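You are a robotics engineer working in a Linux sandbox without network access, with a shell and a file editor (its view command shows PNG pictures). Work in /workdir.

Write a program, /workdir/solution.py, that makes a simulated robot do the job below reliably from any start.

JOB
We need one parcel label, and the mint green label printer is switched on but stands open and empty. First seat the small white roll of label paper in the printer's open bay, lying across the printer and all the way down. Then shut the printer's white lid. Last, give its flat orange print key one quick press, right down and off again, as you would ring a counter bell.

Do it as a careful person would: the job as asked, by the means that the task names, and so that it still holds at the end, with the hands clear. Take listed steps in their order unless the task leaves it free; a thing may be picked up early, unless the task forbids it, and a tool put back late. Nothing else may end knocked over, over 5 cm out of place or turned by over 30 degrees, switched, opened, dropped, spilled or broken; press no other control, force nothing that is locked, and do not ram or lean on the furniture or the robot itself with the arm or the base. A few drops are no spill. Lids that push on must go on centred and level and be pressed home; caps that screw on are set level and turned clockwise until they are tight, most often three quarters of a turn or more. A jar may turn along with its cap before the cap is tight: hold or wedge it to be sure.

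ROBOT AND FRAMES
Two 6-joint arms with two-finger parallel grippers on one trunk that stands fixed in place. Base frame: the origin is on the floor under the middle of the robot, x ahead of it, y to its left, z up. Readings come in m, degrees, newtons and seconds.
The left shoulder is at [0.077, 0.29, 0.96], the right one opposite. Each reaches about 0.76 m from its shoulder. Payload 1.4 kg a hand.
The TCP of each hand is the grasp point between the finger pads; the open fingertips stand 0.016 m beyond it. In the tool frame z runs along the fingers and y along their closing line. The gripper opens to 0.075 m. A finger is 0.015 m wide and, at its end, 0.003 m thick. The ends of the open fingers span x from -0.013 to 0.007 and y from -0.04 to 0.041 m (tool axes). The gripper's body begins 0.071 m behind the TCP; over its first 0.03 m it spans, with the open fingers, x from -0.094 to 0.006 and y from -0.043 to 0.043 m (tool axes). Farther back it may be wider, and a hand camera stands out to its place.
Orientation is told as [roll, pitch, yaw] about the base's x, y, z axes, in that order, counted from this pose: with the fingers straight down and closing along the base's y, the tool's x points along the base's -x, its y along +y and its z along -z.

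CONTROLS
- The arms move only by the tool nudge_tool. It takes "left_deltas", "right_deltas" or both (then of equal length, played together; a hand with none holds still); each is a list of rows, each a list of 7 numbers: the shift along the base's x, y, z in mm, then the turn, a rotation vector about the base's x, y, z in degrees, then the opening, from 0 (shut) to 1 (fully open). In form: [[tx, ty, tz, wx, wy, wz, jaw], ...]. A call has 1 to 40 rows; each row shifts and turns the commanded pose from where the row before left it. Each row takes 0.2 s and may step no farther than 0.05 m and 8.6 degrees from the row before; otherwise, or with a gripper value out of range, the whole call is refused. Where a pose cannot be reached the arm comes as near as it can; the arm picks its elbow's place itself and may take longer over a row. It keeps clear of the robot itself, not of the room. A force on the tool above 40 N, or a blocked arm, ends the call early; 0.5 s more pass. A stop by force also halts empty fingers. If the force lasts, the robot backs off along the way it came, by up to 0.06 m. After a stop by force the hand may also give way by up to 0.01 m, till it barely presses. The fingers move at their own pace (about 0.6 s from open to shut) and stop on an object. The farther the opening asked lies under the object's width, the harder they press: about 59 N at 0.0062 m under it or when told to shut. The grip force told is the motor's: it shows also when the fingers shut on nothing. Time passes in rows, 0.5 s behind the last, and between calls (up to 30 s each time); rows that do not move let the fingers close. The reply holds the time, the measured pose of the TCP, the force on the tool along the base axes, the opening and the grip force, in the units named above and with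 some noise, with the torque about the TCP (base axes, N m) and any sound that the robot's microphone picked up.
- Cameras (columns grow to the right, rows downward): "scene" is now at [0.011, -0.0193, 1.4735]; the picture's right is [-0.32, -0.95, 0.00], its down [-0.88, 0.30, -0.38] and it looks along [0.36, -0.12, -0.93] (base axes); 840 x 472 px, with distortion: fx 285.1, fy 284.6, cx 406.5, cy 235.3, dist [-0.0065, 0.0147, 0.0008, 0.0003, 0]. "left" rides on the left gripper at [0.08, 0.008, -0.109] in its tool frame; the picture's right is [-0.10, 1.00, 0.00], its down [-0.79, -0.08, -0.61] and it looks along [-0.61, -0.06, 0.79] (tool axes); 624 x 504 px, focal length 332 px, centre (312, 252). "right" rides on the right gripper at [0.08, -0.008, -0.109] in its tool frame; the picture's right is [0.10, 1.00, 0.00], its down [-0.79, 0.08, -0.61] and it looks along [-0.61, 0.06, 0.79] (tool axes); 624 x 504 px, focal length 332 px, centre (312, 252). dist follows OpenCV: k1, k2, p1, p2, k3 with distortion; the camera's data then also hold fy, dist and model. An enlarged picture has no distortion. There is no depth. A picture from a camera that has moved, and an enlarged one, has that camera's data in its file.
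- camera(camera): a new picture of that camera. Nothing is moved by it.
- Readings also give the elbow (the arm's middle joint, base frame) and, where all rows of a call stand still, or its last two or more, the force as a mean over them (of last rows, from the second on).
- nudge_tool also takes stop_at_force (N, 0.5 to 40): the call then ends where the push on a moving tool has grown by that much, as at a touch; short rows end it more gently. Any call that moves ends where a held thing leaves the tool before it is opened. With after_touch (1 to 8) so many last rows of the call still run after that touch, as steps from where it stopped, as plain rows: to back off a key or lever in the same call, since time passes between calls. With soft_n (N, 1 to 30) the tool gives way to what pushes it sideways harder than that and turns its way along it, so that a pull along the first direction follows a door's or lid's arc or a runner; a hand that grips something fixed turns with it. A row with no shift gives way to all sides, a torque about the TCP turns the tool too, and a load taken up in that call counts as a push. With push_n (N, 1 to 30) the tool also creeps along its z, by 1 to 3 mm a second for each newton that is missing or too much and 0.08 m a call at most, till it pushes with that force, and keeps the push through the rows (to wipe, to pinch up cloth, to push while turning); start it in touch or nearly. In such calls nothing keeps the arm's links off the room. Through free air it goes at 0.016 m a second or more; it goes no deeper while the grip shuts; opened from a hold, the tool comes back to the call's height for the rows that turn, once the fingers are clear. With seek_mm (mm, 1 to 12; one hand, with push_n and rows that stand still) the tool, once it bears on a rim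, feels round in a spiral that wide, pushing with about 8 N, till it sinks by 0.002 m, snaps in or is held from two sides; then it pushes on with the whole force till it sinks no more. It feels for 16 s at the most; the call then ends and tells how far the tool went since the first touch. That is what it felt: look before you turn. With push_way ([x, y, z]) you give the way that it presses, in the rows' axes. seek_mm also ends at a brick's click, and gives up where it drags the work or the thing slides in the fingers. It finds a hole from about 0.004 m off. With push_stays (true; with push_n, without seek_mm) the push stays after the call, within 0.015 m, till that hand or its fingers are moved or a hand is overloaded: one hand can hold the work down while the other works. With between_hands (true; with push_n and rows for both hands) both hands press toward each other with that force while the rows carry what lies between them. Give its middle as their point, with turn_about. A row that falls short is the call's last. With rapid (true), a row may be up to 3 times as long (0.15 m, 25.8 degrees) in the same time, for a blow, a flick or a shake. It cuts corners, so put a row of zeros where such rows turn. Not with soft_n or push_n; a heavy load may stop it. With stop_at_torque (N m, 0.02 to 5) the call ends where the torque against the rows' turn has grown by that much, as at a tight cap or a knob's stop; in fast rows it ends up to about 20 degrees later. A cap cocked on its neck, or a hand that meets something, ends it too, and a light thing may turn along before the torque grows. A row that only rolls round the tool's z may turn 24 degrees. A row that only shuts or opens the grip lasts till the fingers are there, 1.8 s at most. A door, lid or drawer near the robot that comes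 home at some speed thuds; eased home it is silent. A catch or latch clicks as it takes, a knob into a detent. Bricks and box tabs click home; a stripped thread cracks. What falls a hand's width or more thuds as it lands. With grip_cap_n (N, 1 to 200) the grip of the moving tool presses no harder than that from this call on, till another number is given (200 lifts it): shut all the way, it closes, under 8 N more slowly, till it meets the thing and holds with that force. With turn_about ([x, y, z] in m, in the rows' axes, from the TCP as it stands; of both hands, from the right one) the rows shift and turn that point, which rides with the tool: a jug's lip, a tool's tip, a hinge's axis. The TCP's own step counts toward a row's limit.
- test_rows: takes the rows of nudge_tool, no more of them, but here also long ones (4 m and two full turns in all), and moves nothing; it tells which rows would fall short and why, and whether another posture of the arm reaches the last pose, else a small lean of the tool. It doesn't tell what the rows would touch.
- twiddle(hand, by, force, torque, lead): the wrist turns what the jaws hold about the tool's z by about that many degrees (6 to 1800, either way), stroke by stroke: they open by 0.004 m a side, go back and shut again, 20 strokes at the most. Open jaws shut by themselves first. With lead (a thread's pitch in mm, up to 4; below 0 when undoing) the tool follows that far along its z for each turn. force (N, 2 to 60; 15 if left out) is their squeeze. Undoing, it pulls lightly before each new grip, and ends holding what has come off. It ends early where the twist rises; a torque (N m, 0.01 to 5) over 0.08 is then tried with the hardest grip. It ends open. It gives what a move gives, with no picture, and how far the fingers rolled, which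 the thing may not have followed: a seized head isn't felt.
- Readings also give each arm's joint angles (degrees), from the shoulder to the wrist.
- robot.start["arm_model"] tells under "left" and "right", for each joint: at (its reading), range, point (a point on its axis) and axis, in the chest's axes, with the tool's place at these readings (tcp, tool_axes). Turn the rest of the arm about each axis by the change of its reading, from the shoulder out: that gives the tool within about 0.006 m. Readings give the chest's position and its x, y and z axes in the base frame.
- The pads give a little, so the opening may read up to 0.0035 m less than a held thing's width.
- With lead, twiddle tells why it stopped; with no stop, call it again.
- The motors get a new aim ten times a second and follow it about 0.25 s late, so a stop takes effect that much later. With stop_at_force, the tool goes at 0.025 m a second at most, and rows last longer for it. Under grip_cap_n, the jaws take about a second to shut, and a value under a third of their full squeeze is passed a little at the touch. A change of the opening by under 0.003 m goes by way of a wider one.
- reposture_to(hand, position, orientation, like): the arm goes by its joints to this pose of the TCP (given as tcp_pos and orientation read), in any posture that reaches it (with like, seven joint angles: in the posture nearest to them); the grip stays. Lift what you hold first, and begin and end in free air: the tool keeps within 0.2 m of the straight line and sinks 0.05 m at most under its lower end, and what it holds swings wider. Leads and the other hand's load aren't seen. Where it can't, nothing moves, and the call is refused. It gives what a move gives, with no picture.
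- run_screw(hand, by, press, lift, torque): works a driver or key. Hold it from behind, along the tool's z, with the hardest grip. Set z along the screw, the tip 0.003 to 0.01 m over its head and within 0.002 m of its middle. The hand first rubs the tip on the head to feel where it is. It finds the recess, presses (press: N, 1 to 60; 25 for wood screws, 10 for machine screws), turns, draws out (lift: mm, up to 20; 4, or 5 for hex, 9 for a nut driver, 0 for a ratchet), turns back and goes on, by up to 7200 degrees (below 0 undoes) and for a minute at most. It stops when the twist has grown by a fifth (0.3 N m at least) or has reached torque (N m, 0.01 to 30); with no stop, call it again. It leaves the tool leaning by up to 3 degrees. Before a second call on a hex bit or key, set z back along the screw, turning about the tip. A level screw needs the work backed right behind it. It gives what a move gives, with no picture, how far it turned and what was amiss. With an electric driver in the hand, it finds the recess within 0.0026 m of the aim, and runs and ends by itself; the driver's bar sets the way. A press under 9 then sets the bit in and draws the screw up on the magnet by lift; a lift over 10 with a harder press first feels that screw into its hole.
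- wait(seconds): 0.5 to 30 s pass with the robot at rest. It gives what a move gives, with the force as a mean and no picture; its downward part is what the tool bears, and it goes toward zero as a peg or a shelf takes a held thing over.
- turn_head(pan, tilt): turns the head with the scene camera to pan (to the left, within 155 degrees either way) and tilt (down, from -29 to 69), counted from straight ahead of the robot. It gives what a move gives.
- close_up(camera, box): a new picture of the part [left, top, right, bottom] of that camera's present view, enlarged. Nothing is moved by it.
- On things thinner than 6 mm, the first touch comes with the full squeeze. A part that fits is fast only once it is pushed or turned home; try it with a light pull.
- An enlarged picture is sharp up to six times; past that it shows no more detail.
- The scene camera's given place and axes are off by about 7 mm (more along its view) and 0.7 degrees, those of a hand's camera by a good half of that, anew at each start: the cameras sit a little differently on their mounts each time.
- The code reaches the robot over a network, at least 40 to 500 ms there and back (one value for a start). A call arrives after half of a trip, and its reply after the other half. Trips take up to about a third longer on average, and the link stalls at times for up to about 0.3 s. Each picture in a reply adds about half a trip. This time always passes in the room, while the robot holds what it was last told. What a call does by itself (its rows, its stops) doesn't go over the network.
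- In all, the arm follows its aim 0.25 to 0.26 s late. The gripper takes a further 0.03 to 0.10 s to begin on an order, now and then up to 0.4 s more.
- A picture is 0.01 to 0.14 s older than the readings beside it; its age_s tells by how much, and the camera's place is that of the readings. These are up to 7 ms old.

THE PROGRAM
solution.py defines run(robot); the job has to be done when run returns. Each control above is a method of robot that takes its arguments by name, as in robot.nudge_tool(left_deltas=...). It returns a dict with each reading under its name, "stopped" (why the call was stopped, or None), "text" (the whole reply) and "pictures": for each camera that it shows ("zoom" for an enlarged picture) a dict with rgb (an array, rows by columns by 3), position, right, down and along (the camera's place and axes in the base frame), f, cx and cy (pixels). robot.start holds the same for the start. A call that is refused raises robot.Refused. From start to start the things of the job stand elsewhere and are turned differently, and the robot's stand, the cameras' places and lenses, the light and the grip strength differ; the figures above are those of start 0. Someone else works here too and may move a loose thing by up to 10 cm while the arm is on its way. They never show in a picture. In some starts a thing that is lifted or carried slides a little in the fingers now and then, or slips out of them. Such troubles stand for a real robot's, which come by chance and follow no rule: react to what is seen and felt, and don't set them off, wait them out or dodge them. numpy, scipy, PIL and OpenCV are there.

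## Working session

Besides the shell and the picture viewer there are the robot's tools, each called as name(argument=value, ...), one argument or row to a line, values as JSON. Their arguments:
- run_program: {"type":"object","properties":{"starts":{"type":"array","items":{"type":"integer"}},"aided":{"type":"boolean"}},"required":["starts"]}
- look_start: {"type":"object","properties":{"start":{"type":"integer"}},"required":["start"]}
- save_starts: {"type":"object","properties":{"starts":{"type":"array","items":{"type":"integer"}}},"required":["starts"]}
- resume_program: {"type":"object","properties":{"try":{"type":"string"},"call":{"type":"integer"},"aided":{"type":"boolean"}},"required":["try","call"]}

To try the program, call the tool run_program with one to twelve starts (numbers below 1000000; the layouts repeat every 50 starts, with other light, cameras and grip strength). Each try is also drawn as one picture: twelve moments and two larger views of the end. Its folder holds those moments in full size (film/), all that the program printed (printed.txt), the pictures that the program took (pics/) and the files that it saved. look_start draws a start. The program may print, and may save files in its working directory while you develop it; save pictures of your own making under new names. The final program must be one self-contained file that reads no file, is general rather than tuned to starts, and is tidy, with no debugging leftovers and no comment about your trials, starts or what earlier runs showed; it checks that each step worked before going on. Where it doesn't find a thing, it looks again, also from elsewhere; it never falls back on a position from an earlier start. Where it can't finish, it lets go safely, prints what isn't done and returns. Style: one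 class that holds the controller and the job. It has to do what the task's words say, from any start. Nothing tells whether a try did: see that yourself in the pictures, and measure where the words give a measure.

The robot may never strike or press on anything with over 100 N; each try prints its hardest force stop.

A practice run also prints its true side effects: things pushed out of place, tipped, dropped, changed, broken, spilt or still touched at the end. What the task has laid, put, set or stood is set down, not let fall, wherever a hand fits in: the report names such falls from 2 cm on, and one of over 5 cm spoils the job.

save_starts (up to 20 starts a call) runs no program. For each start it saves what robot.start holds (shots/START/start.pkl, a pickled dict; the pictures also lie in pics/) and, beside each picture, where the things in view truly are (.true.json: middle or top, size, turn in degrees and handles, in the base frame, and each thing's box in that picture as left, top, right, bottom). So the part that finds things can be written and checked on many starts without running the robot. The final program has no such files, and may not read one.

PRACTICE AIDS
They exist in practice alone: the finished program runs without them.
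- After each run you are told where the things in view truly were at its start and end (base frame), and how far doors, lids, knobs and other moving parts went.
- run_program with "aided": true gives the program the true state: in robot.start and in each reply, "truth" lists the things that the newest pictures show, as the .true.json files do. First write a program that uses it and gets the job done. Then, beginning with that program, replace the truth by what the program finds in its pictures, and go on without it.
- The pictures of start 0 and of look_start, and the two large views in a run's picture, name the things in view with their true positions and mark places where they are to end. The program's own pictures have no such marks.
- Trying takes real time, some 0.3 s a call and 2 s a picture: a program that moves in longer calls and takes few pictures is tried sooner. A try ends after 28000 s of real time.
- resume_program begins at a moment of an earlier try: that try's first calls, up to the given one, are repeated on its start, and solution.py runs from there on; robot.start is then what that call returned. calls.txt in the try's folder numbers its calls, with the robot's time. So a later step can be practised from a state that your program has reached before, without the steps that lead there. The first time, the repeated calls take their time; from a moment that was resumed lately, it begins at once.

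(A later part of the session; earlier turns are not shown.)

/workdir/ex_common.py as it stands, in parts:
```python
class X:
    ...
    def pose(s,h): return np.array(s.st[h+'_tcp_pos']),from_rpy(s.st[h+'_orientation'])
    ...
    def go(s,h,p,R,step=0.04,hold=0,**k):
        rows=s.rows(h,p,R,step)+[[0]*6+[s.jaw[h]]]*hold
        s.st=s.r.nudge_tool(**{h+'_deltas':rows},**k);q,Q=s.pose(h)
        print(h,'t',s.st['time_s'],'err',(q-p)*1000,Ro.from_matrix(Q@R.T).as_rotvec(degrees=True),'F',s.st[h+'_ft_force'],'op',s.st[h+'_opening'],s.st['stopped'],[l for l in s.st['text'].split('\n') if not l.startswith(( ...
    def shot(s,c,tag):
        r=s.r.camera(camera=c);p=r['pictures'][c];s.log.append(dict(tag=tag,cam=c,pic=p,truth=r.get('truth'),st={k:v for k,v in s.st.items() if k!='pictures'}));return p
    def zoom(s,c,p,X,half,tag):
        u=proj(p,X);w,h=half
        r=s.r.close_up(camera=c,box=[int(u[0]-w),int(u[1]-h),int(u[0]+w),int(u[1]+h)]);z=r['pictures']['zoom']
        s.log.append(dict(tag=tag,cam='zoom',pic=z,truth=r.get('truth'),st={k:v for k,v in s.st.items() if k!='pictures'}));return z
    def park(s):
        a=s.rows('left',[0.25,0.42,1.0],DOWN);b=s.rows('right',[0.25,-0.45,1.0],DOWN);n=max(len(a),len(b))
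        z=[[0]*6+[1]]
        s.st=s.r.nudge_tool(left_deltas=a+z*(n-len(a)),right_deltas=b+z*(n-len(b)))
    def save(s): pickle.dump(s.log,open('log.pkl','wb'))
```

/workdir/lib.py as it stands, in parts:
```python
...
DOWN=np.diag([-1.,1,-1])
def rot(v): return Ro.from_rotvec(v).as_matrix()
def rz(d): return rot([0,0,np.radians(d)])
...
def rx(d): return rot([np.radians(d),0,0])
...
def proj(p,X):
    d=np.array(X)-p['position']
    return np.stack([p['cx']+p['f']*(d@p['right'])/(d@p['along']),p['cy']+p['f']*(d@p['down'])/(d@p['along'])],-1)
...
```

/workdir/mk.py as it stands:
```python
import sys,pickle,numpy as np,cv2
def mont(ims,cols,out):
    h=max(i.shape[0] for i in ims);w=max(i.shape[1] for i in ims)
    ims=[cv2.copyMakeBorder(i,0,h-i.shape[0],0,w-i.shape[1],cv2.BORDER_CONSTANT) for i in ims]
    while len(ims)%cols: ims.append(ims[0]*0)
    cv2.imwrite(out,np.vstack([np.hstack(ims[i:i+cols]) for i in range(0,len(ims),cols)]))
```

View /workdir/v/a.png

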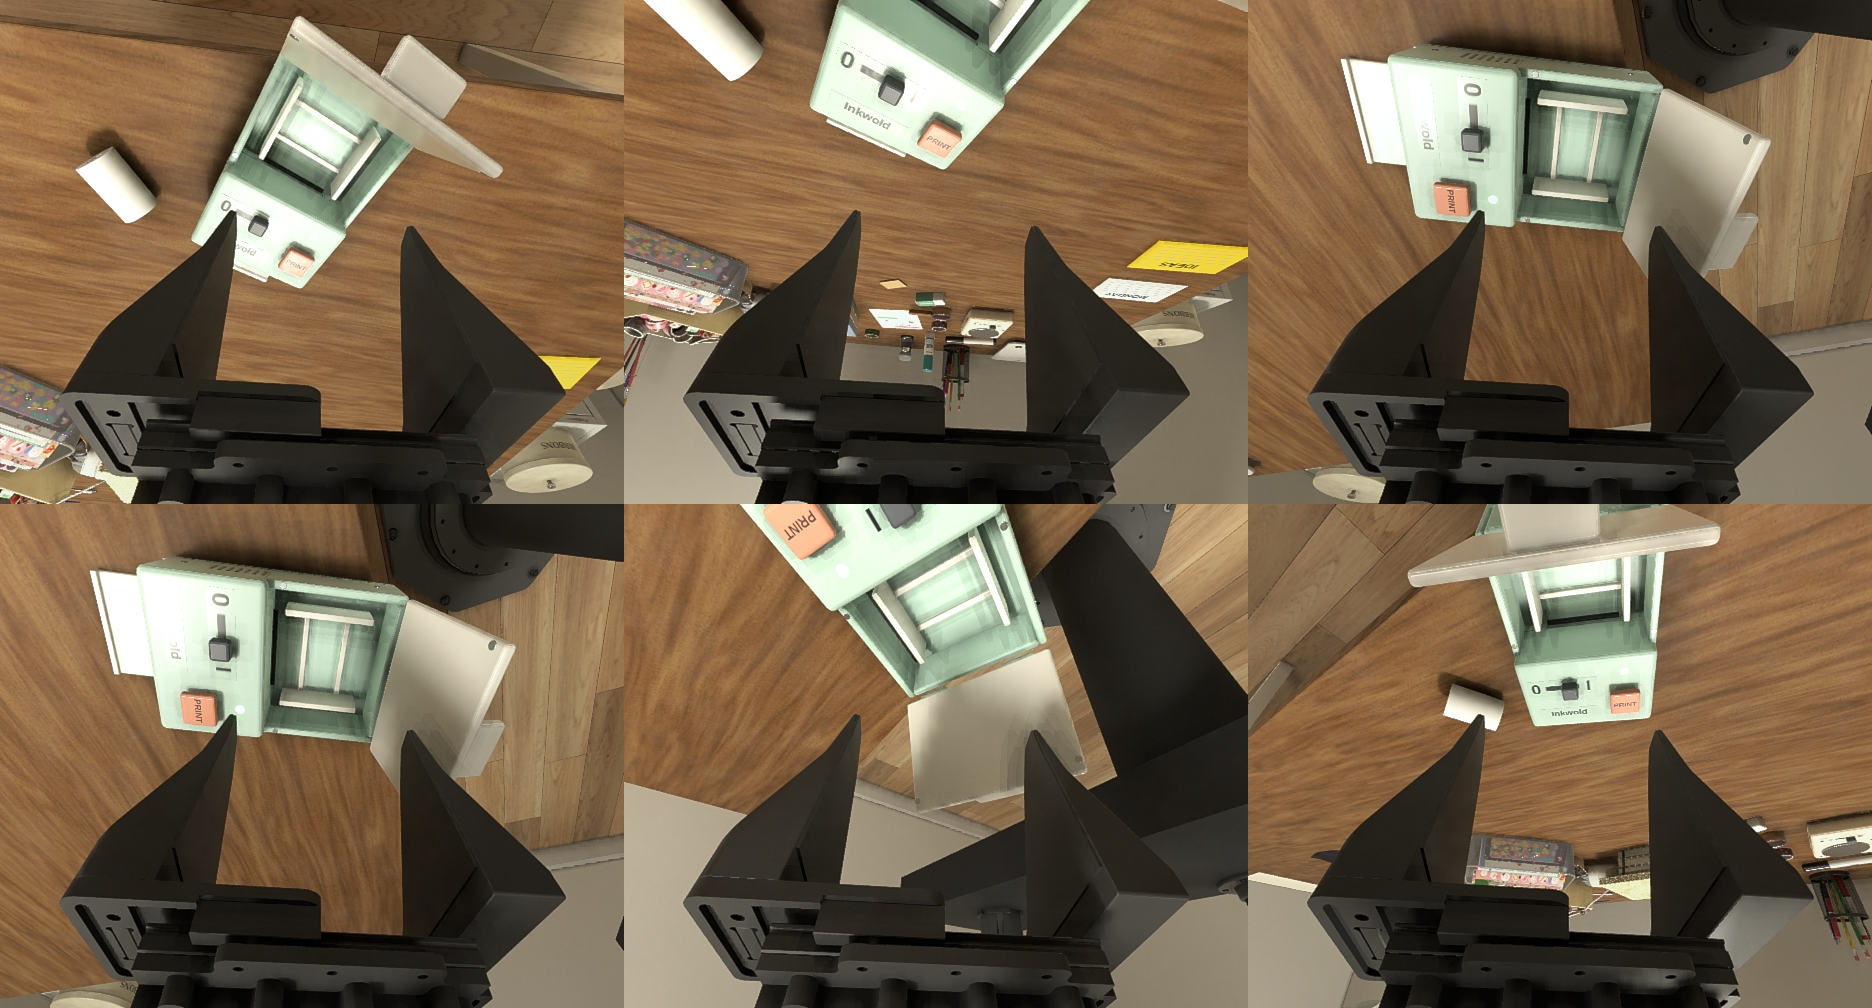

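View /workdir/v/b.png

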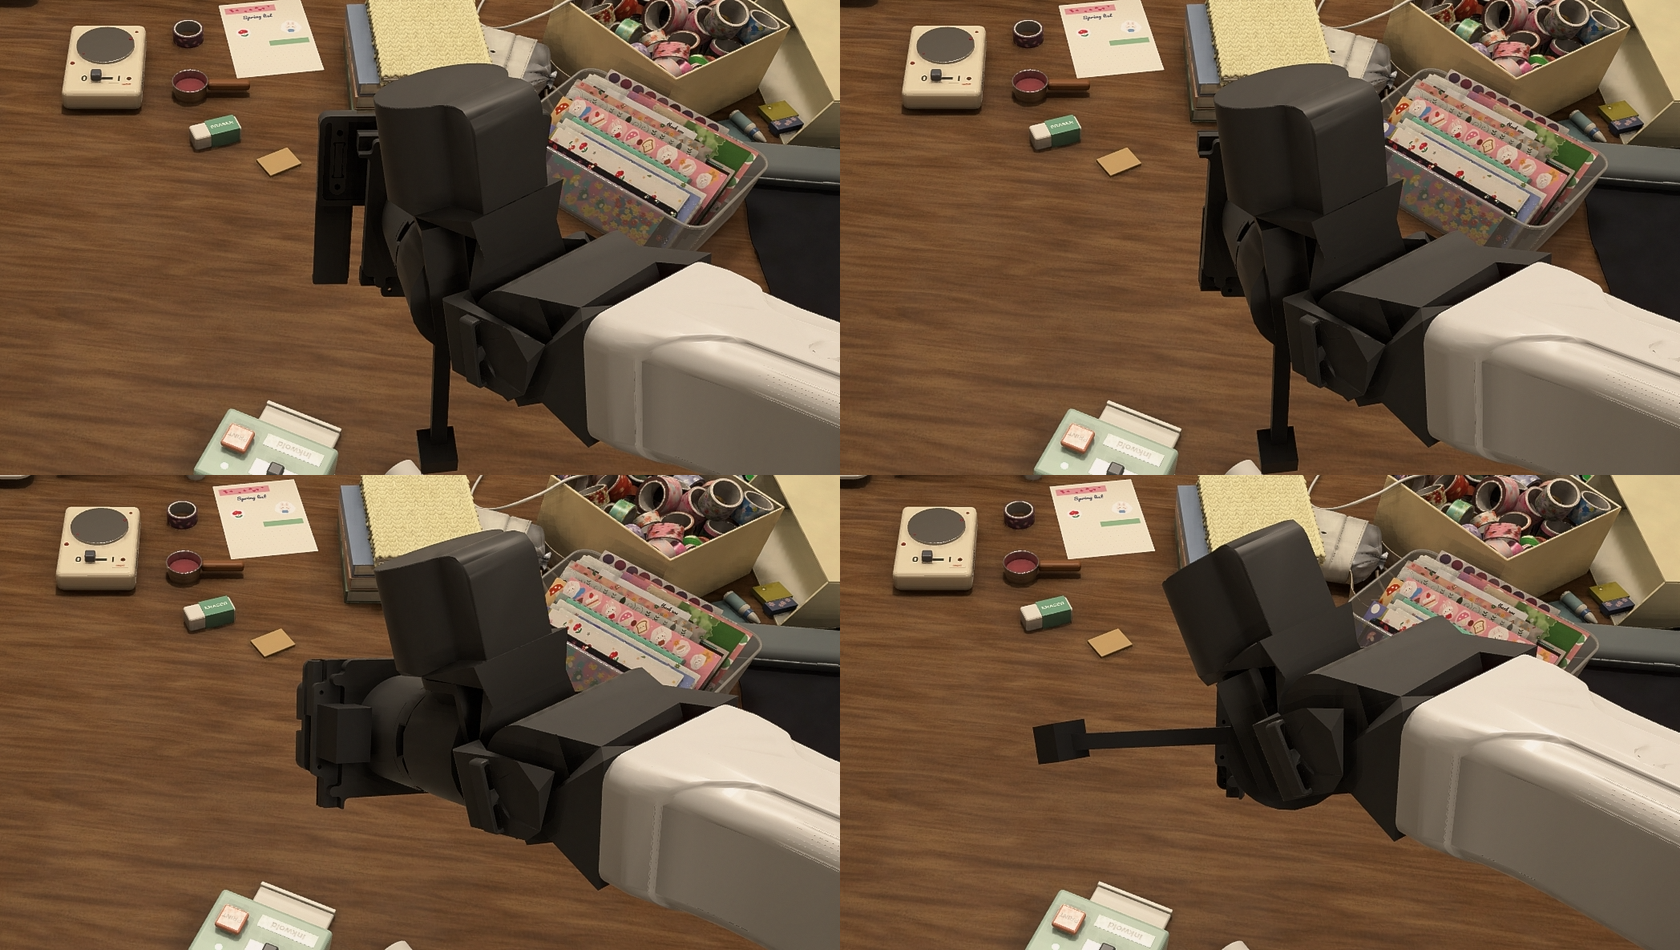

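```bash
cd /workdir; cat > e2.py <<'E'
def run(robot):
    x=X(robot);T=x.T
    x.park();x.st=robot.turn_head(pan=0,tilt=55)
    p=x.shot('scene','s');x.zoom('scene',p,np.array(T['label printer']['centre'])+[0,0,0.02],(70,39),'pz');x.zoom('scene',p,T['thermal label roll']['centre'],(70,39),'rz')
    x.save()
E
cat > e3.py <<'E'
def run(robot):
    x=X(robot);T=x.T
    x.park();x.st=robot.turn_head(pan=-15,tilt=60)
    P=np.array([0.33,-0.05,1.03])
    for roll,jaw in [(0,1),(0,0),(90,0),(-90,0.4)]:
        R=rx(75)@rz(roll)@DOWN
        x.jaw['right']=jaw
        if roll==0 and jaw==1: x.go('right',[0.3,-0.3,1.03],rx(40)@DOWN)
        if roll==-90: x.go('right',P,rx(75)@DOWN)
        x.go('right',P,R,hold=3)
        p=x.shot('scene','g');x.zoom('scene',p,x.pose('right')[0]-0.06*R[:,2],(112,63),f'gz{roll}_{jaw}')
        x.shot('right',f'f{jaw}')
    x.save()
E
cat lib.py ex_common.py e3.py > solution.py
```

```text
(no output)
```

run_program(
  starts=[13],
  aided=true,
)

```text
start 13: the program ran to its end; ended at 22 s after 20 calls; force stops 0; side effects: none; picture: runs/008_start13/film.png
truly, at the start (base frame, m): thermal label roll middle [0.601, -0.145, 0.766], turned 99.0 degrees; printer roll bay top [0.624, 0.032, 0.762], turned -145.0 degrees; printer roll lid middle [0.655, -0.012, 0.846], turned to 105.0 degrees (shut 0.0, open 105.0); print key middle [0.557, 0.079, 0.813], slid to -0.0 (shut 0.0, open 0.002); printer power switch middle [0.599, 0.089, 0.813], slid to 0.012 (shut 0.0, open 0.012); label printer middle [0.591, 0.08, 0.779], turned -145.0 degrees
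truly, at the end (base frame, m): thermal label roll middle [0.601, -0.145, 0.766], turned 99.0 degrees; printer roll bay top [0.624, 0.032, 0.762], turned -145.0 degrees; printer roll lid middle [0.655, -0.012, 0.846], turned to 105.0 degrees (shut 0.0, open 105.0); print key middle [0.557, 0.079, 0.813], slid to -0.0 (shut 0.0, open 0.002); printer power switch middle [0.599, 0.089, 0.813], slid to 0.012 (shut 0.0, open 0.012); label printer middle [0.591, 0.08, 0.779], turned -145.0 degrees
truly, parts that move: printer roll lid turns from 0 (shut) to 105 (open) degrees: 105 at the start, 105 to 105 on the way, 105 at the end; print key slides from 0 (shut) to 2 (open) mm: -0 at the start, -0 to -0 on the way, -0 at the end; printer power switch slides from 0 (shut) to 12 (open) mm: 12 at the start, 12 to 12 on the way, 12 at the end
right t 4.6 err [ -34.8 -100.   -19.5] [-27.0999  -0.3925  -0.0946] F [-4.4, 2.2, -1.9] op 0.0749 None ['right hand out of reach, approached as far as the arm can: row 2 (row 2: joint 4 at its end (1 is at the shoulder); short by 0.011 m and 3.0 degrees)']
right t 7.3 err [ -30.5 -103.5  -26.3] [-27.2999  -0.2943  -0.0715] F [3.5, -1.7, 0.9] op 0.0749 None []
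right t 10.1 err [ -31.  -103.4  -26.2] [-27.1999  -0.2943  -0.0712] F [3.2, -0.8, 1.2] op 0.0002 None []
right t 14.7 err [-33.  -98.5 -21.7] [ -0.114   -6.5297 -26.3392] F [0.6, 0.5, 1.0] op 0.0002 None []
right t 18.6 err [ -35.3 -100.2  -24.2] [-27.0975  -0.6834   0.2506] F [-7.1, 0.6, -2.5] op 0.03 None []
right t 20.8 err [-35.1 -98.3 -26.3] [-10.1613 -33.7676  35.6949] F [-4.1, 0.7, -0.8] op 0.03 None ['right hand out of reach, approached as far as the arm can: row 7 (row 7: joint 4 at its end (1 is at the shoulder); short by 0.002 m and 4.0 degrees)']
```

```bash
cd /workdir; cat lib.py ex_common.py e2.py > solution.py
```

```text
(no output)
```

run_program(
  starts=[9,14,2,8],
  aided=true,
)

```text
start 9: the program ran to its end; ended at 4 s after 5 calls; force stops 0; side effects: none; picture: runs/009_start9/film.png
truly, at the start (base frame, m): thermal label roll middle [0.486, -0.279, 0.766], turned 141.0 degrees; printer roll lid middle [0.721, 0.023, 0.846], turned to 105.0 degrees (shut 0.0, open 105.0); print key middle [0.598, -0.028, 0.813], slid to -0.0 (shut 0.0, open 0.002); printer power switch middle [0.605, 0.014, 0.813], slid to 0.012 (shut 0.0, open 0.012); label printer middle [0.611, 0.003, 0.779], turned -80.0 degrees
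truly, at the end (base frame, m): thermal label roll middle [0.486, -0.279, 0.766], turned 141.0 degrees; printer roll lid middle [0.721, 0.023, 0.846], turned to 105.0 degrees (shut 0.0, open 105.0); print key middle [0.598, -0.028, 0.813], slid to -0.0 (shut 0.0, open 0.002)
truly, parts that move: printer roll lid turns from 0 (shut) to 105 (open) degrees: 105 at the start, 105 to 105 on the way, 105 at the end; print key slides from 0 (shut) to 2 (open) mm: -0 at the start, -0 to -0 on the way, -0 at the end; printer power switch slides from 0 (shut) to 12 (open) mm: 12 at the start, 12 to 12 on the way, 12 at the end

start 14: the program ran to its end; ended at 6 s after 5 calls; force stops 0; side effects: none; picture: runs/009_start14/film.png
truly, at the start (base frame, m): thermal label roll middle [0.554, -0.279, 0.766], turned -70.0 degrees; printer roll bay top [0.47, 0.047, 0.762], turned -165.0 degrees; printer roll lid middle [0.484, -0.004, 0.846], turned to 105.0 degrees (shut 0.0, open 105.0); print key middle [0.423, 0.114, 0.813], slid to -0.0 (shut 0.0, open 0.002); printer power switch middle [0.466, 0.11, 0.813], slid to 0.012 (shut 0.0, open 0.012); label printer middle [0.455, 0.104, 0.779], turned -165.0 degrees
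truly, at the end (base frame, m): thermal label roll middle [0.554, -0.279, 0.766], turned -70.0 degrees; printer roll bay top [0.47, 0.047, 0.762], turned -165.0 degrees; printer roll lid middle [0.484, -0.004, 0.846], turned to 105.0 degrees (shut 0.0, open 105.0); print key middle [0.423, 0.114, 0.813], slid to -0.0 (shut 0.0, open 0.002); printer power switch middle [0.466, 0.11, 0.813], slid to 0.012 (shut 0.0, open 0.012); label printer middle [0.455, 0.104, 0.779], turned -165.0 degrees
truly, parts that move: printer roll lid turns from 0 (shut) to 105 (open) degrees: 105 at the start, 105 to 105 on the way, 105 at the end; print key slides from 0 (shut) to 2 (open) mm: -0 at the start, -0 to -0 on the way, -0 at the end; printer power switch slides from 0 (shut) to 12 (open) mm: 12 at the start, 12 to 12 on the way, 12 at the end

start 2: the program ran to its end; ended at 4 s after 5 calls; force stops 0; side effects: none; picture: runs/009_start2/film.png
truly, at the start (base frame, m): thermal label roll middle [0.566, -0.119, 0.766], turned 143.0 degrees; printer roll bay top [0.53, 0.044, 0.762], turned 107.0 degrees; printer roll lid middle [0.48, 0.028, 0.846], turned to 105.0 degrees (shut 0.0, open 105.0); print key middle [0.596, 0.093, 0.813], slid to -0.0 (shut 0.0, open 0.002); printer power switch middle [0.593, 0.05, 0.813], slid to 0.012 (shut 0.0, open 0.012); label printer middle [0.586, 0.061, 0.779], turned 107.0 degrees
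truly, at the end (base frame, m): thermal label roll middle [0.566, -0.119, 0.766], turned 143.0 degrees; printer roll bay top [0.53, 0.044, 0.762], turned 107.0 degrees; printer roll lid middle [0.48, 0.028, 0.846], turned to 105.0 degrees (shut 0.0, open 105.0); print key middle [0.596, 0.093, 0.813], slid to -0.0 (shut 0.0, open 0.002)
truly, parts that move: printer roll lid turns from 0 (shut) to 105 (open) degrees: 105 at the start, 105 to 105 on the way, 105 at the end; print key slides from 0 (shut) to 2 (open) mm: -0 at the start, -0 to -0 on the way, -0 at the end; printer power switch slides from 0 (shut) to 12 (open) mm: 12 at the start, 12 to 12 on the way, 12 at the end

start 8: the program ran to its end; ended at 5 s after 5 calls; force stops 0; side effects: none; picture: runs/009_start8/film.png
truly, at the start (base frame, m): thermal label roll middle [0.358, -0.039, 0.766], turned -33.0 degrees; printer roll bay top [0.459, 0.142, 0.762], turned -141.0 degrees; printer roll lid middle [0.492, 0.101, 0.846], turned to 105.0 degrees (shut 0.0, open 105.0); print key middle [0.389, 0.185, 0.813], slid to -0.0 (shut 0.0, open 0.002); printer power switch middle [0.43, 0.198, 0.813], slid to 0.012 (shut 0.0, open 0.012); label printer middle [0.422, 0.188, 0.779], turned -141.0 degrees; index card middle [0.64, 0.39, 0.751], turned -87.0 degrees
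truly, at the end (base frame, m): thermal label roll middle [0.358, -0.039, 0.766], turned -33.0 degrees; printer roll bay top [0.459, 0.142, 0.762], turned -141.0 degrees; printer roll lid middle [0.492, 0.101, 0.846], turned to 105.0 degrees (shut 0.0, open 105.0); print key middle [0.389, 0.185, 0.813], slid to -0.0 (shut 0.0, open 0.002); printer power switch middle [0.43, 0.198, 0.813], slid to 0.012 (shut 0.0, open 0.012); label printer middle [0.422, 0.188, 0.779], turned -141.0 degrees
truly, parts that move: printer roll lid turns from 0 (shut) to 105 (open) degrees: 105 at the start, 105 to 105 on the way, 105 at the end; print key slides from 0 (shut) to 2 (open) mm: -0 at the start, -0 to -0 on the way, -0 at the end; printer power switch slides from 0 (shut) to 12 (open) mm: 12 at the start, 12 to 12 on the way, 12 at the end
```

```bash
cd /workdir; python3 -c "
from mk import *
ims=[]
for r in ['009_start9','009_start14','009_start2','009_start8']:
    L=pickle.load(open(f'runs/{r}/log.pkl','rb'))
    ims.append(cv2.resize(L[1]['pic']['rgb'][:,140:700,::-1],None,fx=1.6,fy=1.6,interpolation=cv2.INTER_CUBIC))
mont(ims,2,'v/a.png')
L=pickle.load(open('runs/008_start13/log.pkl','rb'))
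mont([np.clip(255*(l['pic']['rgb'][:,100:740,::-1]/255)**0.55,0,255).astype('uint8') for l in L if l['tag'][:2]=='gz'],2,'v/b.png')
"
```

```text
(no output)
```

View /workdir/v/a.png

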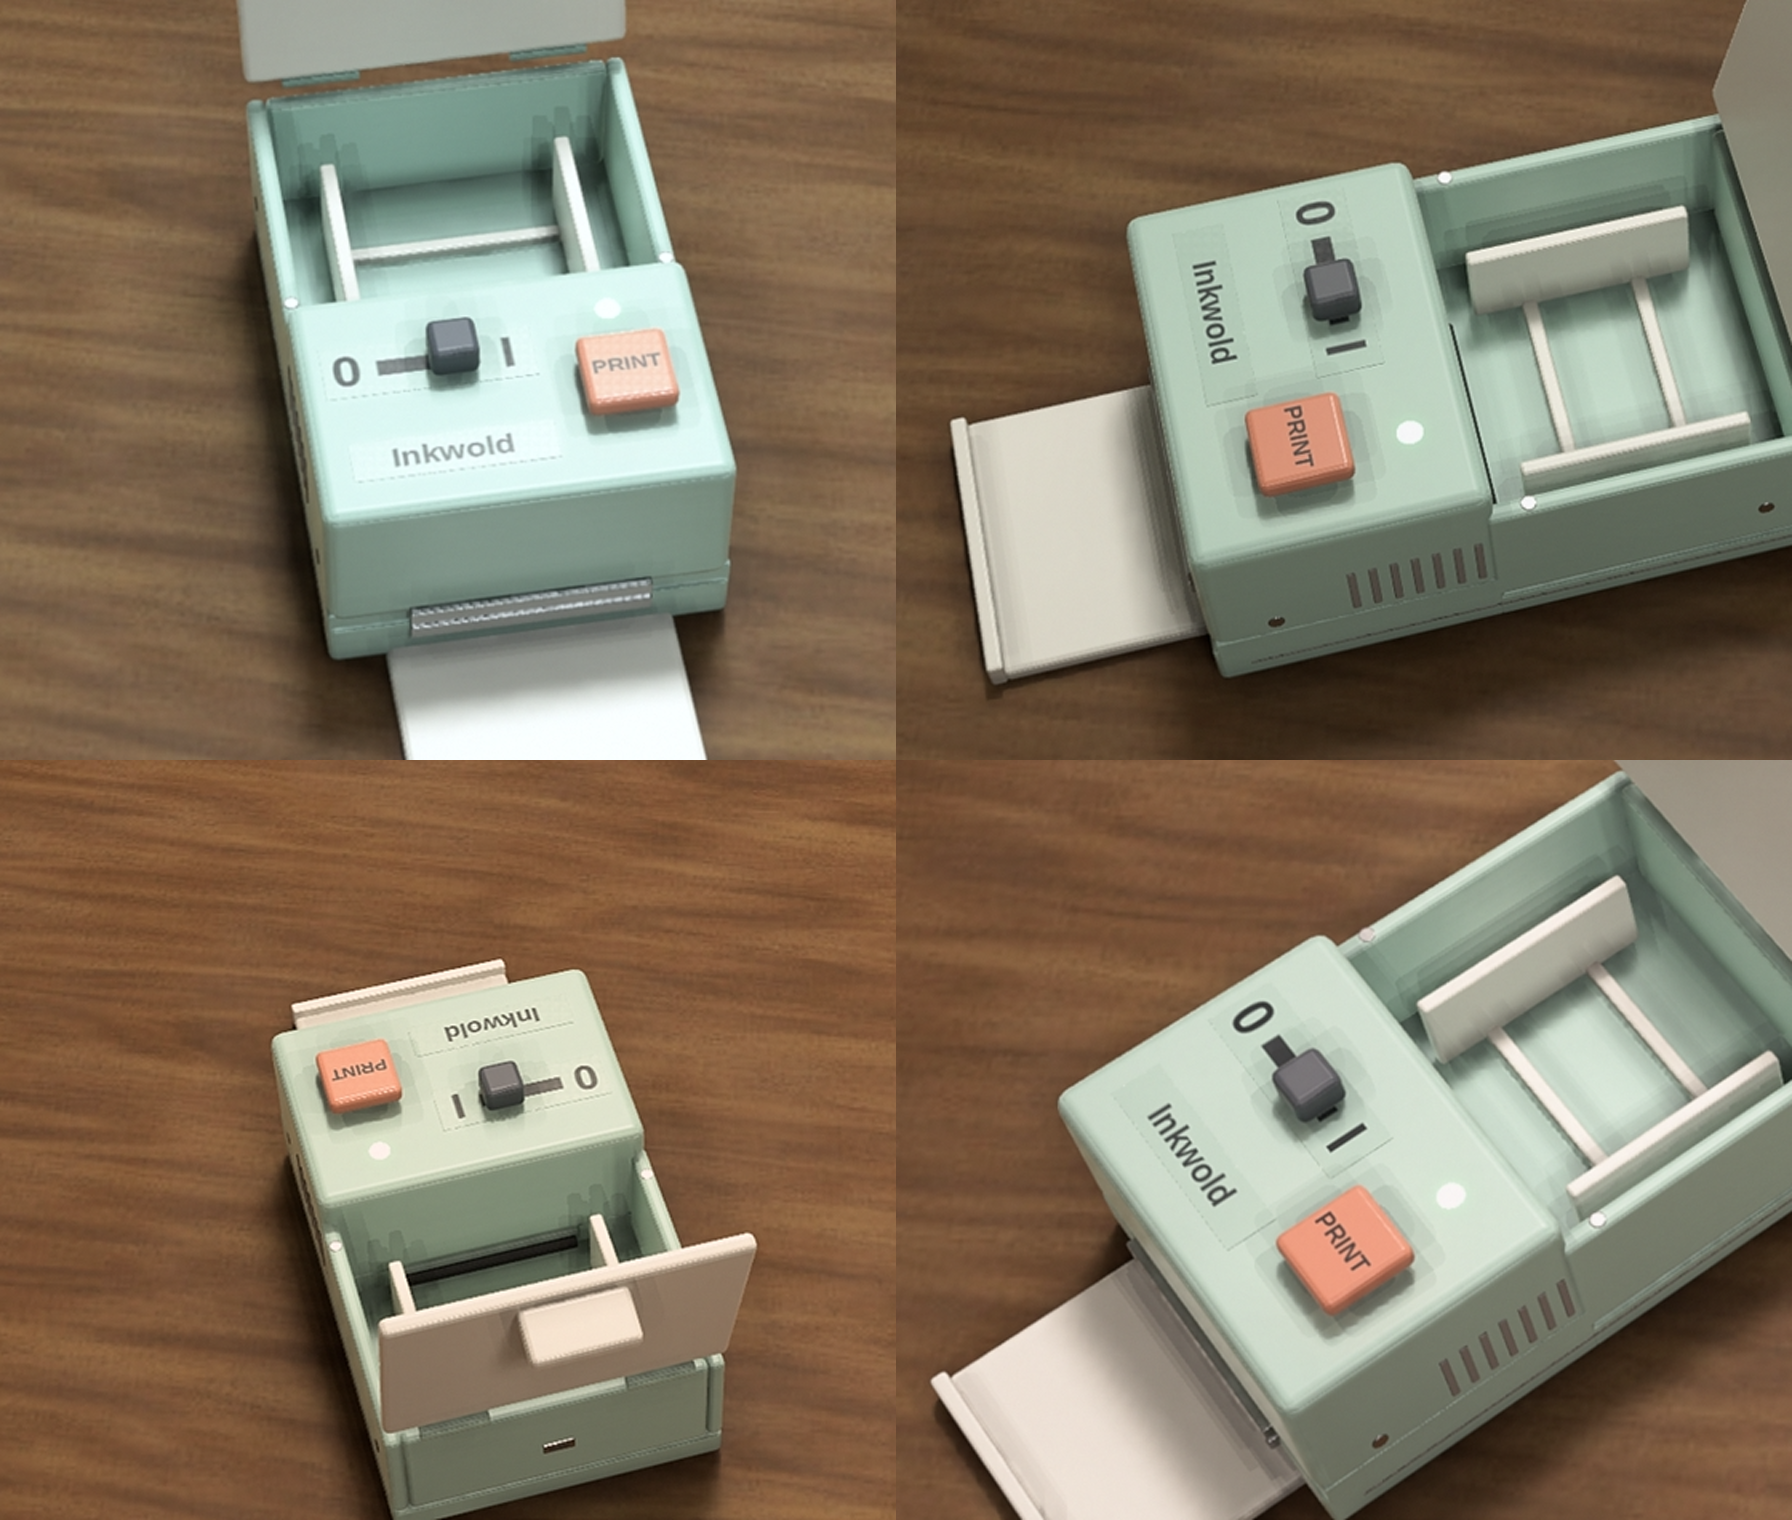

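View /workdir/v/b.png

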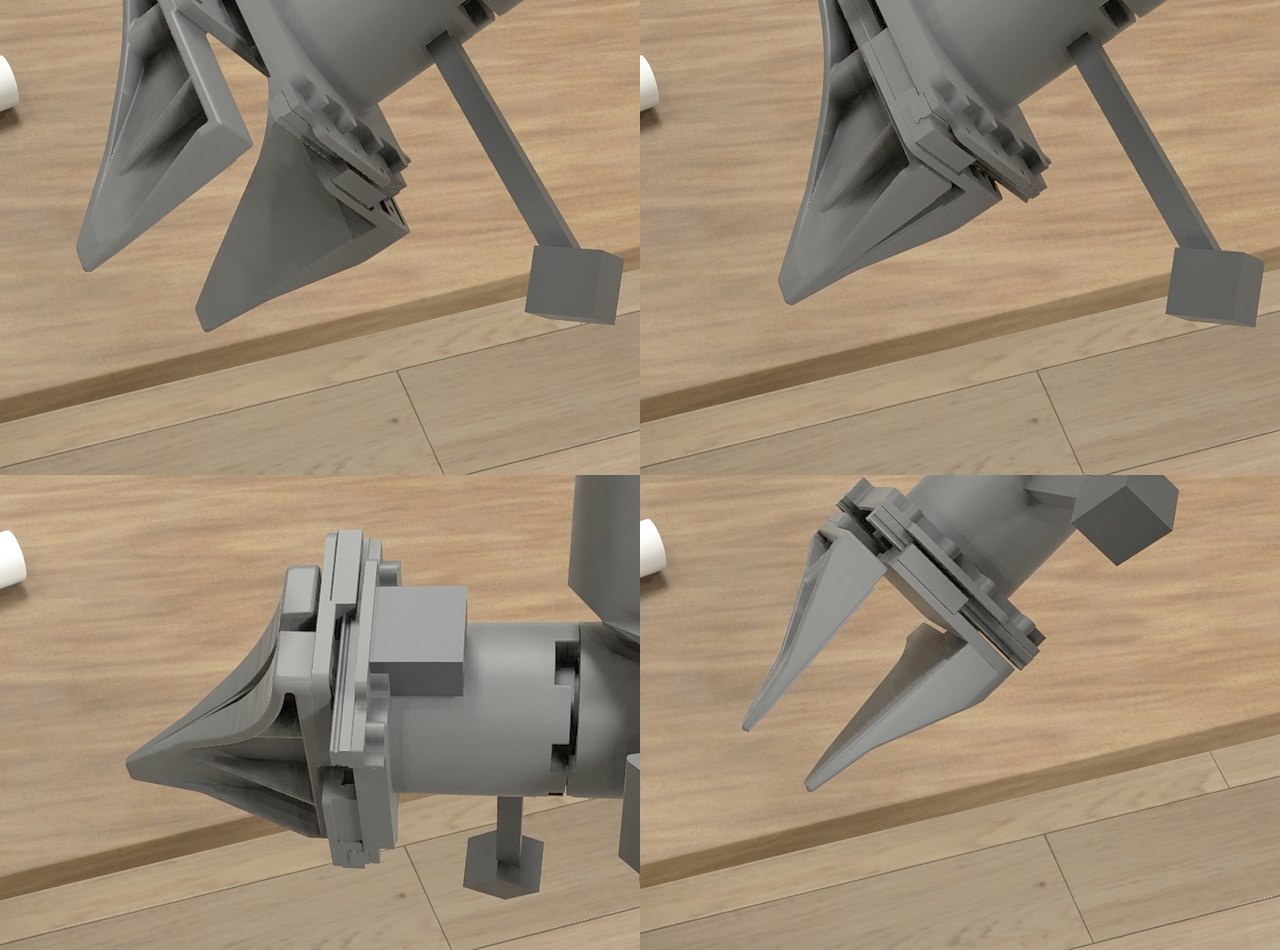

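```bash
cd /workdir; cat > ba.py <<'E'
from lib import *
from scipy.optimize import least_squares
P0=dict(hx0=41,hx1=111,hz=58,bx0=-43,wz=50,ledx=52,ledy=28,mx=34,my=47,kx=77,ky=28,kz=66,kh=11,cx0=-28,cx1=28,cy=31,cz=32,tx=160,ty=35,tz=8,sx=62,sy=-12,sz=70,r0=-13,r1=13,rz=16,lw=50,ll=83,lt=2,tab0=60,tab1=80,tabw=15,tabh=20)
def pts(p):
    g=lambda a,y,n:(-44+a*np.cos(np.radians(105))-n*np.sin(np.radians(105)),y,54+a*np.sin(np.radians(105))+n*np.cos(np.radians(105)))
    return dict(hfr=(p['hx1'],-50,p['hz']),hfl=(p['hx1'],50,p['hz']),hbl=(p['hx0'],50,p['hz']),hbr=(p['hx0'],-50,p['hz']),
    bfr=(p['hx1'],-50,0),bfl=(p['hx1'],50,0),bbl=(p['bx0'],50,0),bbr=(p['bx0'],-50,0),led=(p['ledx'],p['ledy'],p['hz']),mr=(p['mx'],-p['my'],p['wz']),ml=(p['mx'],p['my'],p['wz']),
    kfl=(p['kx']+p['kh'],p['ky']+p['kh'],p['kz']),kfr=(p['kx']+p['kh'],p['ky']-p['kh'],p['kz']),kbl=(p['kx']-p['kh'],p['ky']+p['kh'],p['kz']),kbr=(p['kx']-p['kh'],p['ky']-p['kh'],p['kz']),
    cbr=(p['cx0'],-p['cy'],p['cz']),cbl=(p['cx0'],p['cy'],p['cz']),cfr=(p['cx1'],-p['cy'],p['cz']),cfl=(p['cx1'],p['cy'],p['cz']),
    wbr=(p['bx0'],-50,p['wz']),wbl=(p['bx0'],50,p['wz']),tl=(p['tx'],p['ty'],p['tz']),tr=(p['tx'],-p['ty'],p['tz']),sw=(p['sx'],p['sy'],p['sz']),
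    r0r=(p['r0'],-29,p['rz']),r1r=(p['r1'],-29,p['rz']),r0l=(p['r0'],29,p['rz']),
    ltl=g(p['ll'],p['lw'],0),ltr=g(p['ll'],-p['lw'],0),tabl=g(p['tab1'],p['tabw'],p['tabh']),tabr=g(p['tab1'],-p['tabw'],p['tabh']))
obs={'009_start9':((0,0),dict(hfr=(322,518),hfl=(737,466),hbl=(684,261),hbr=(286,306),bfr=(330,661),bfl=(728,606),led=(607,308),mr=(291,302),ml=(665,257),kbr=(575,338),kbl=(663,327),kfl=(679,391),kfr=(589,402),cbr=(327,166),cbl=(561,138),wbr=(247,101),wbl=(623,58),sw=(450,335),r0l=(557,234))),
'009_start14':((896,0),dict(hfr=(1126,218),hfl=(1195,566),hbr=(1408,161),hbl=(1489,503),bfl=(1221,678),led=(1409,432),mr=(1444,177),ml=(1528,503),kfr=(1244,409),kbr=(1336,391),kbl=(1355,466),kfl=(1261,485),cbr=(1686,210),cfr=(1466,258),cfl=(1522,468),cbl=(1748,417),tr=(951,421),tl=(988,676),sw=(1332,281),r0r=(1638,281),r1r=(1531,304),wbr=(1721,114))),
'009_start2':((0,760),dict(hfl=(270,1035),hfr=(582,968),hbr=(645,1135),hbl=(326,1208),led=(379,1151),ml=(335,1245),mr=(647,1174),kfl=(315,1053),kfr=(387,1038),kbr=(403,1088),kbl=(330,1104),cfl=(395,1263),cfr=(597,1216),tl=(291,1004),tr=(503,960),sw=(499,1076),ltl=(378,1322),ltr=(757,1235),bbr=(722,1449),wbr=(724,1357),tabl=(522,1330),tabr=(633,1303))),
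'009_start8':((896,760),dict(hfr=(1056,1100),hbr=(1325,932),hbl=(1560,1228),hfl=(1281,1410),led=(1450,1196),mr=(1368,934),ml=(1597,1219),kfr=(1274,1238),kbr=(1362,1183),kbl=(1416,1252),kfl=(1328,1308),cfr=(1421,1004),cbr=(1622,880),cfl=(1572,1189),cbl=(1776,1056),tr=(931,1381),sw=(1307,1078),r0r=(1597,968),r1r=(1496,1032),wbr=(1625,770)))}
V=[]
for r,(o,d) in obs.items():
    L=pickle.load(open(f'runs/{r}/log.pkl','rb'));T={t['name']:t for t in L[0]['truth']}
    l=T['printer roll lid'];u=np.array(T['label printer']['centre'])-l['pivot'];u[2]=0;u/=np.linalg.norm(u)
    O=np.array(l['pivot'])+u*0.044;O[2]=0.75
    V.append((L[1]['pic'],O,np.degrees(np.arctan2(u[1],u[0])),{k:((np.array(v)-o+0.5)/1.6-0.5+[140,0]) for k,v in d.items()}))
K=list(P0)
def res(x):
    p=dict(zip(K,x));X=pts(p);r=[(p['kx']-77)*5,(p['hz']-58)*5]
    r+=list((x[:len(K)]-np.array(list(P0.values())))*0.02)
    for i,(pic,O,yaw,d) in enumerate(V):
        e=x[len(K)+6*i:][:6];R=rot(np.radians(e[3:]))@rz(yaw);r+=list(e[:3]/10)+list(e[3:]/0.7)
        for k,v in d.items(): r+=list(proj(pic,O+(e[:3]+R@np.array(X[k]))/1000)-v)
    return np.array(r)
s=least_squares(res,np.r_[list(P0.values()),np.zeros(24)],loss='soft_l1')
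print({k:round(float(v),1) for k,v in zip(K,s.x)},s.x[len(K):].reshape(4,6).round(1),np.sqrt(np.mean(s.fun**2)))
E
python3 ba.py
```

```text
Traceback (most recent call last):
  File "/workdir/ba.py", line 20, in <module>
    l=T['printer roll lid'];u=np.array(T['label printer']['centre'])-l['pivot'];u[2]=0;u/=np.linalg.norm(u)
                                       ~^^^^^^^^^^^^^^^^^
KeyError: 'label printer'
```

```bash
cd /workdir; cat >> lib.py <<'E'
def truth(s):
    T={}
    for c in ['left','right','scene']:
        for t in json.load(open(f'/workdir/shots/{s}/pics/000_{c}.true.json'))['things']: T[t['name']]=t
    l=T['printer roll lid'];pc=np.array(T['label printer']['centre']);u=pc-l['pivot'];u[2]=0
    a=np.degrees(np.arctan2(u[1],u[0]));y=T['label printer']['yaw']-90;a=y+180*round((a-y)/180)
    O=(np.array(l['pivot'])+rz(a)@[0.044,0,0]+pc-rz(a)@[0.0583,0,0]+T['print key']['centre']-rz(a)@[0.077,0.028,0])/3;O[2]=0.75
    r=T['thermal label roll']
    return O,a,np.array(r['centre']),r['yaw']
E
python3 - <<'E'
s=open('ba.py').read()
a=s.index(";T={t['name']");b=s.index("    V.append")
s=s[:a]+";O,yaw,_,_=truth(r.split('start')[1])\n"+s[b:].replace("np.degrees(np.arctan2(u[1],u[0]))","yaw")
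open('ba.py','w').write(s)
E
python3 ba.py
```

```text
{'hx0': 37.1, 'hx1': 106.2, 'hz': 57.1, 'bx0': -43.9, 'wz': 48.4, 'ledx': 51.7, 'ledy': 28.1, 'mx': 28.2, 'my': 48.2, 'kx': 77.0, 'ky': 28.3, 'kz': 65.5, 'kh': 10.8, 'cx0': -29.7, 'cx1': 26.4, 'cy': 31.6, 'cz': 35.9, 'tx': 161.2, 'ty': 36.8, 'tz': 5.4, 'sx': 61.8, 'sy': -12.2, 'sz': 66.6, 'r0': -16.4, 'r1': 12.3, 'rz': 13.1, 'lw': 50.4, 'll': 86.6, 'lt': 2.0, 'tab0': 60.0, 'tab1': 80.5, 'tabw': 14.9, 'tabh': 8.5} [[ 12.  -13.  -10.3  -0.2   1.1  -1. ]
 [  9.4  -0.2  -4.8   0.5   0.4  -0. ]
 [ 11.9  -3.6  -6.7  -0.   -0.3  -0.6]
 [  5.7  -0.4 -10.5  -0.5   0.    0.1]] 0.9832866217015075
```

```bash
cd /workdir; python3 -c "
from mk import *
ims=[]
for r in ['009_start9','009_start14','009_start2','009_start8']:
    L=pickle.load(open(f'runs/{r}/log.pkl','rb'))
    ims.append(cv2.resize(L[2]['pic']['rgb'][140:340,320:520,::-1],None,fx=1.6,fy=1.6,interpolation=cv2.INTER_CUBIC))
mont(ims,4,'v/a.png')
"
```

```text
(no output)
```

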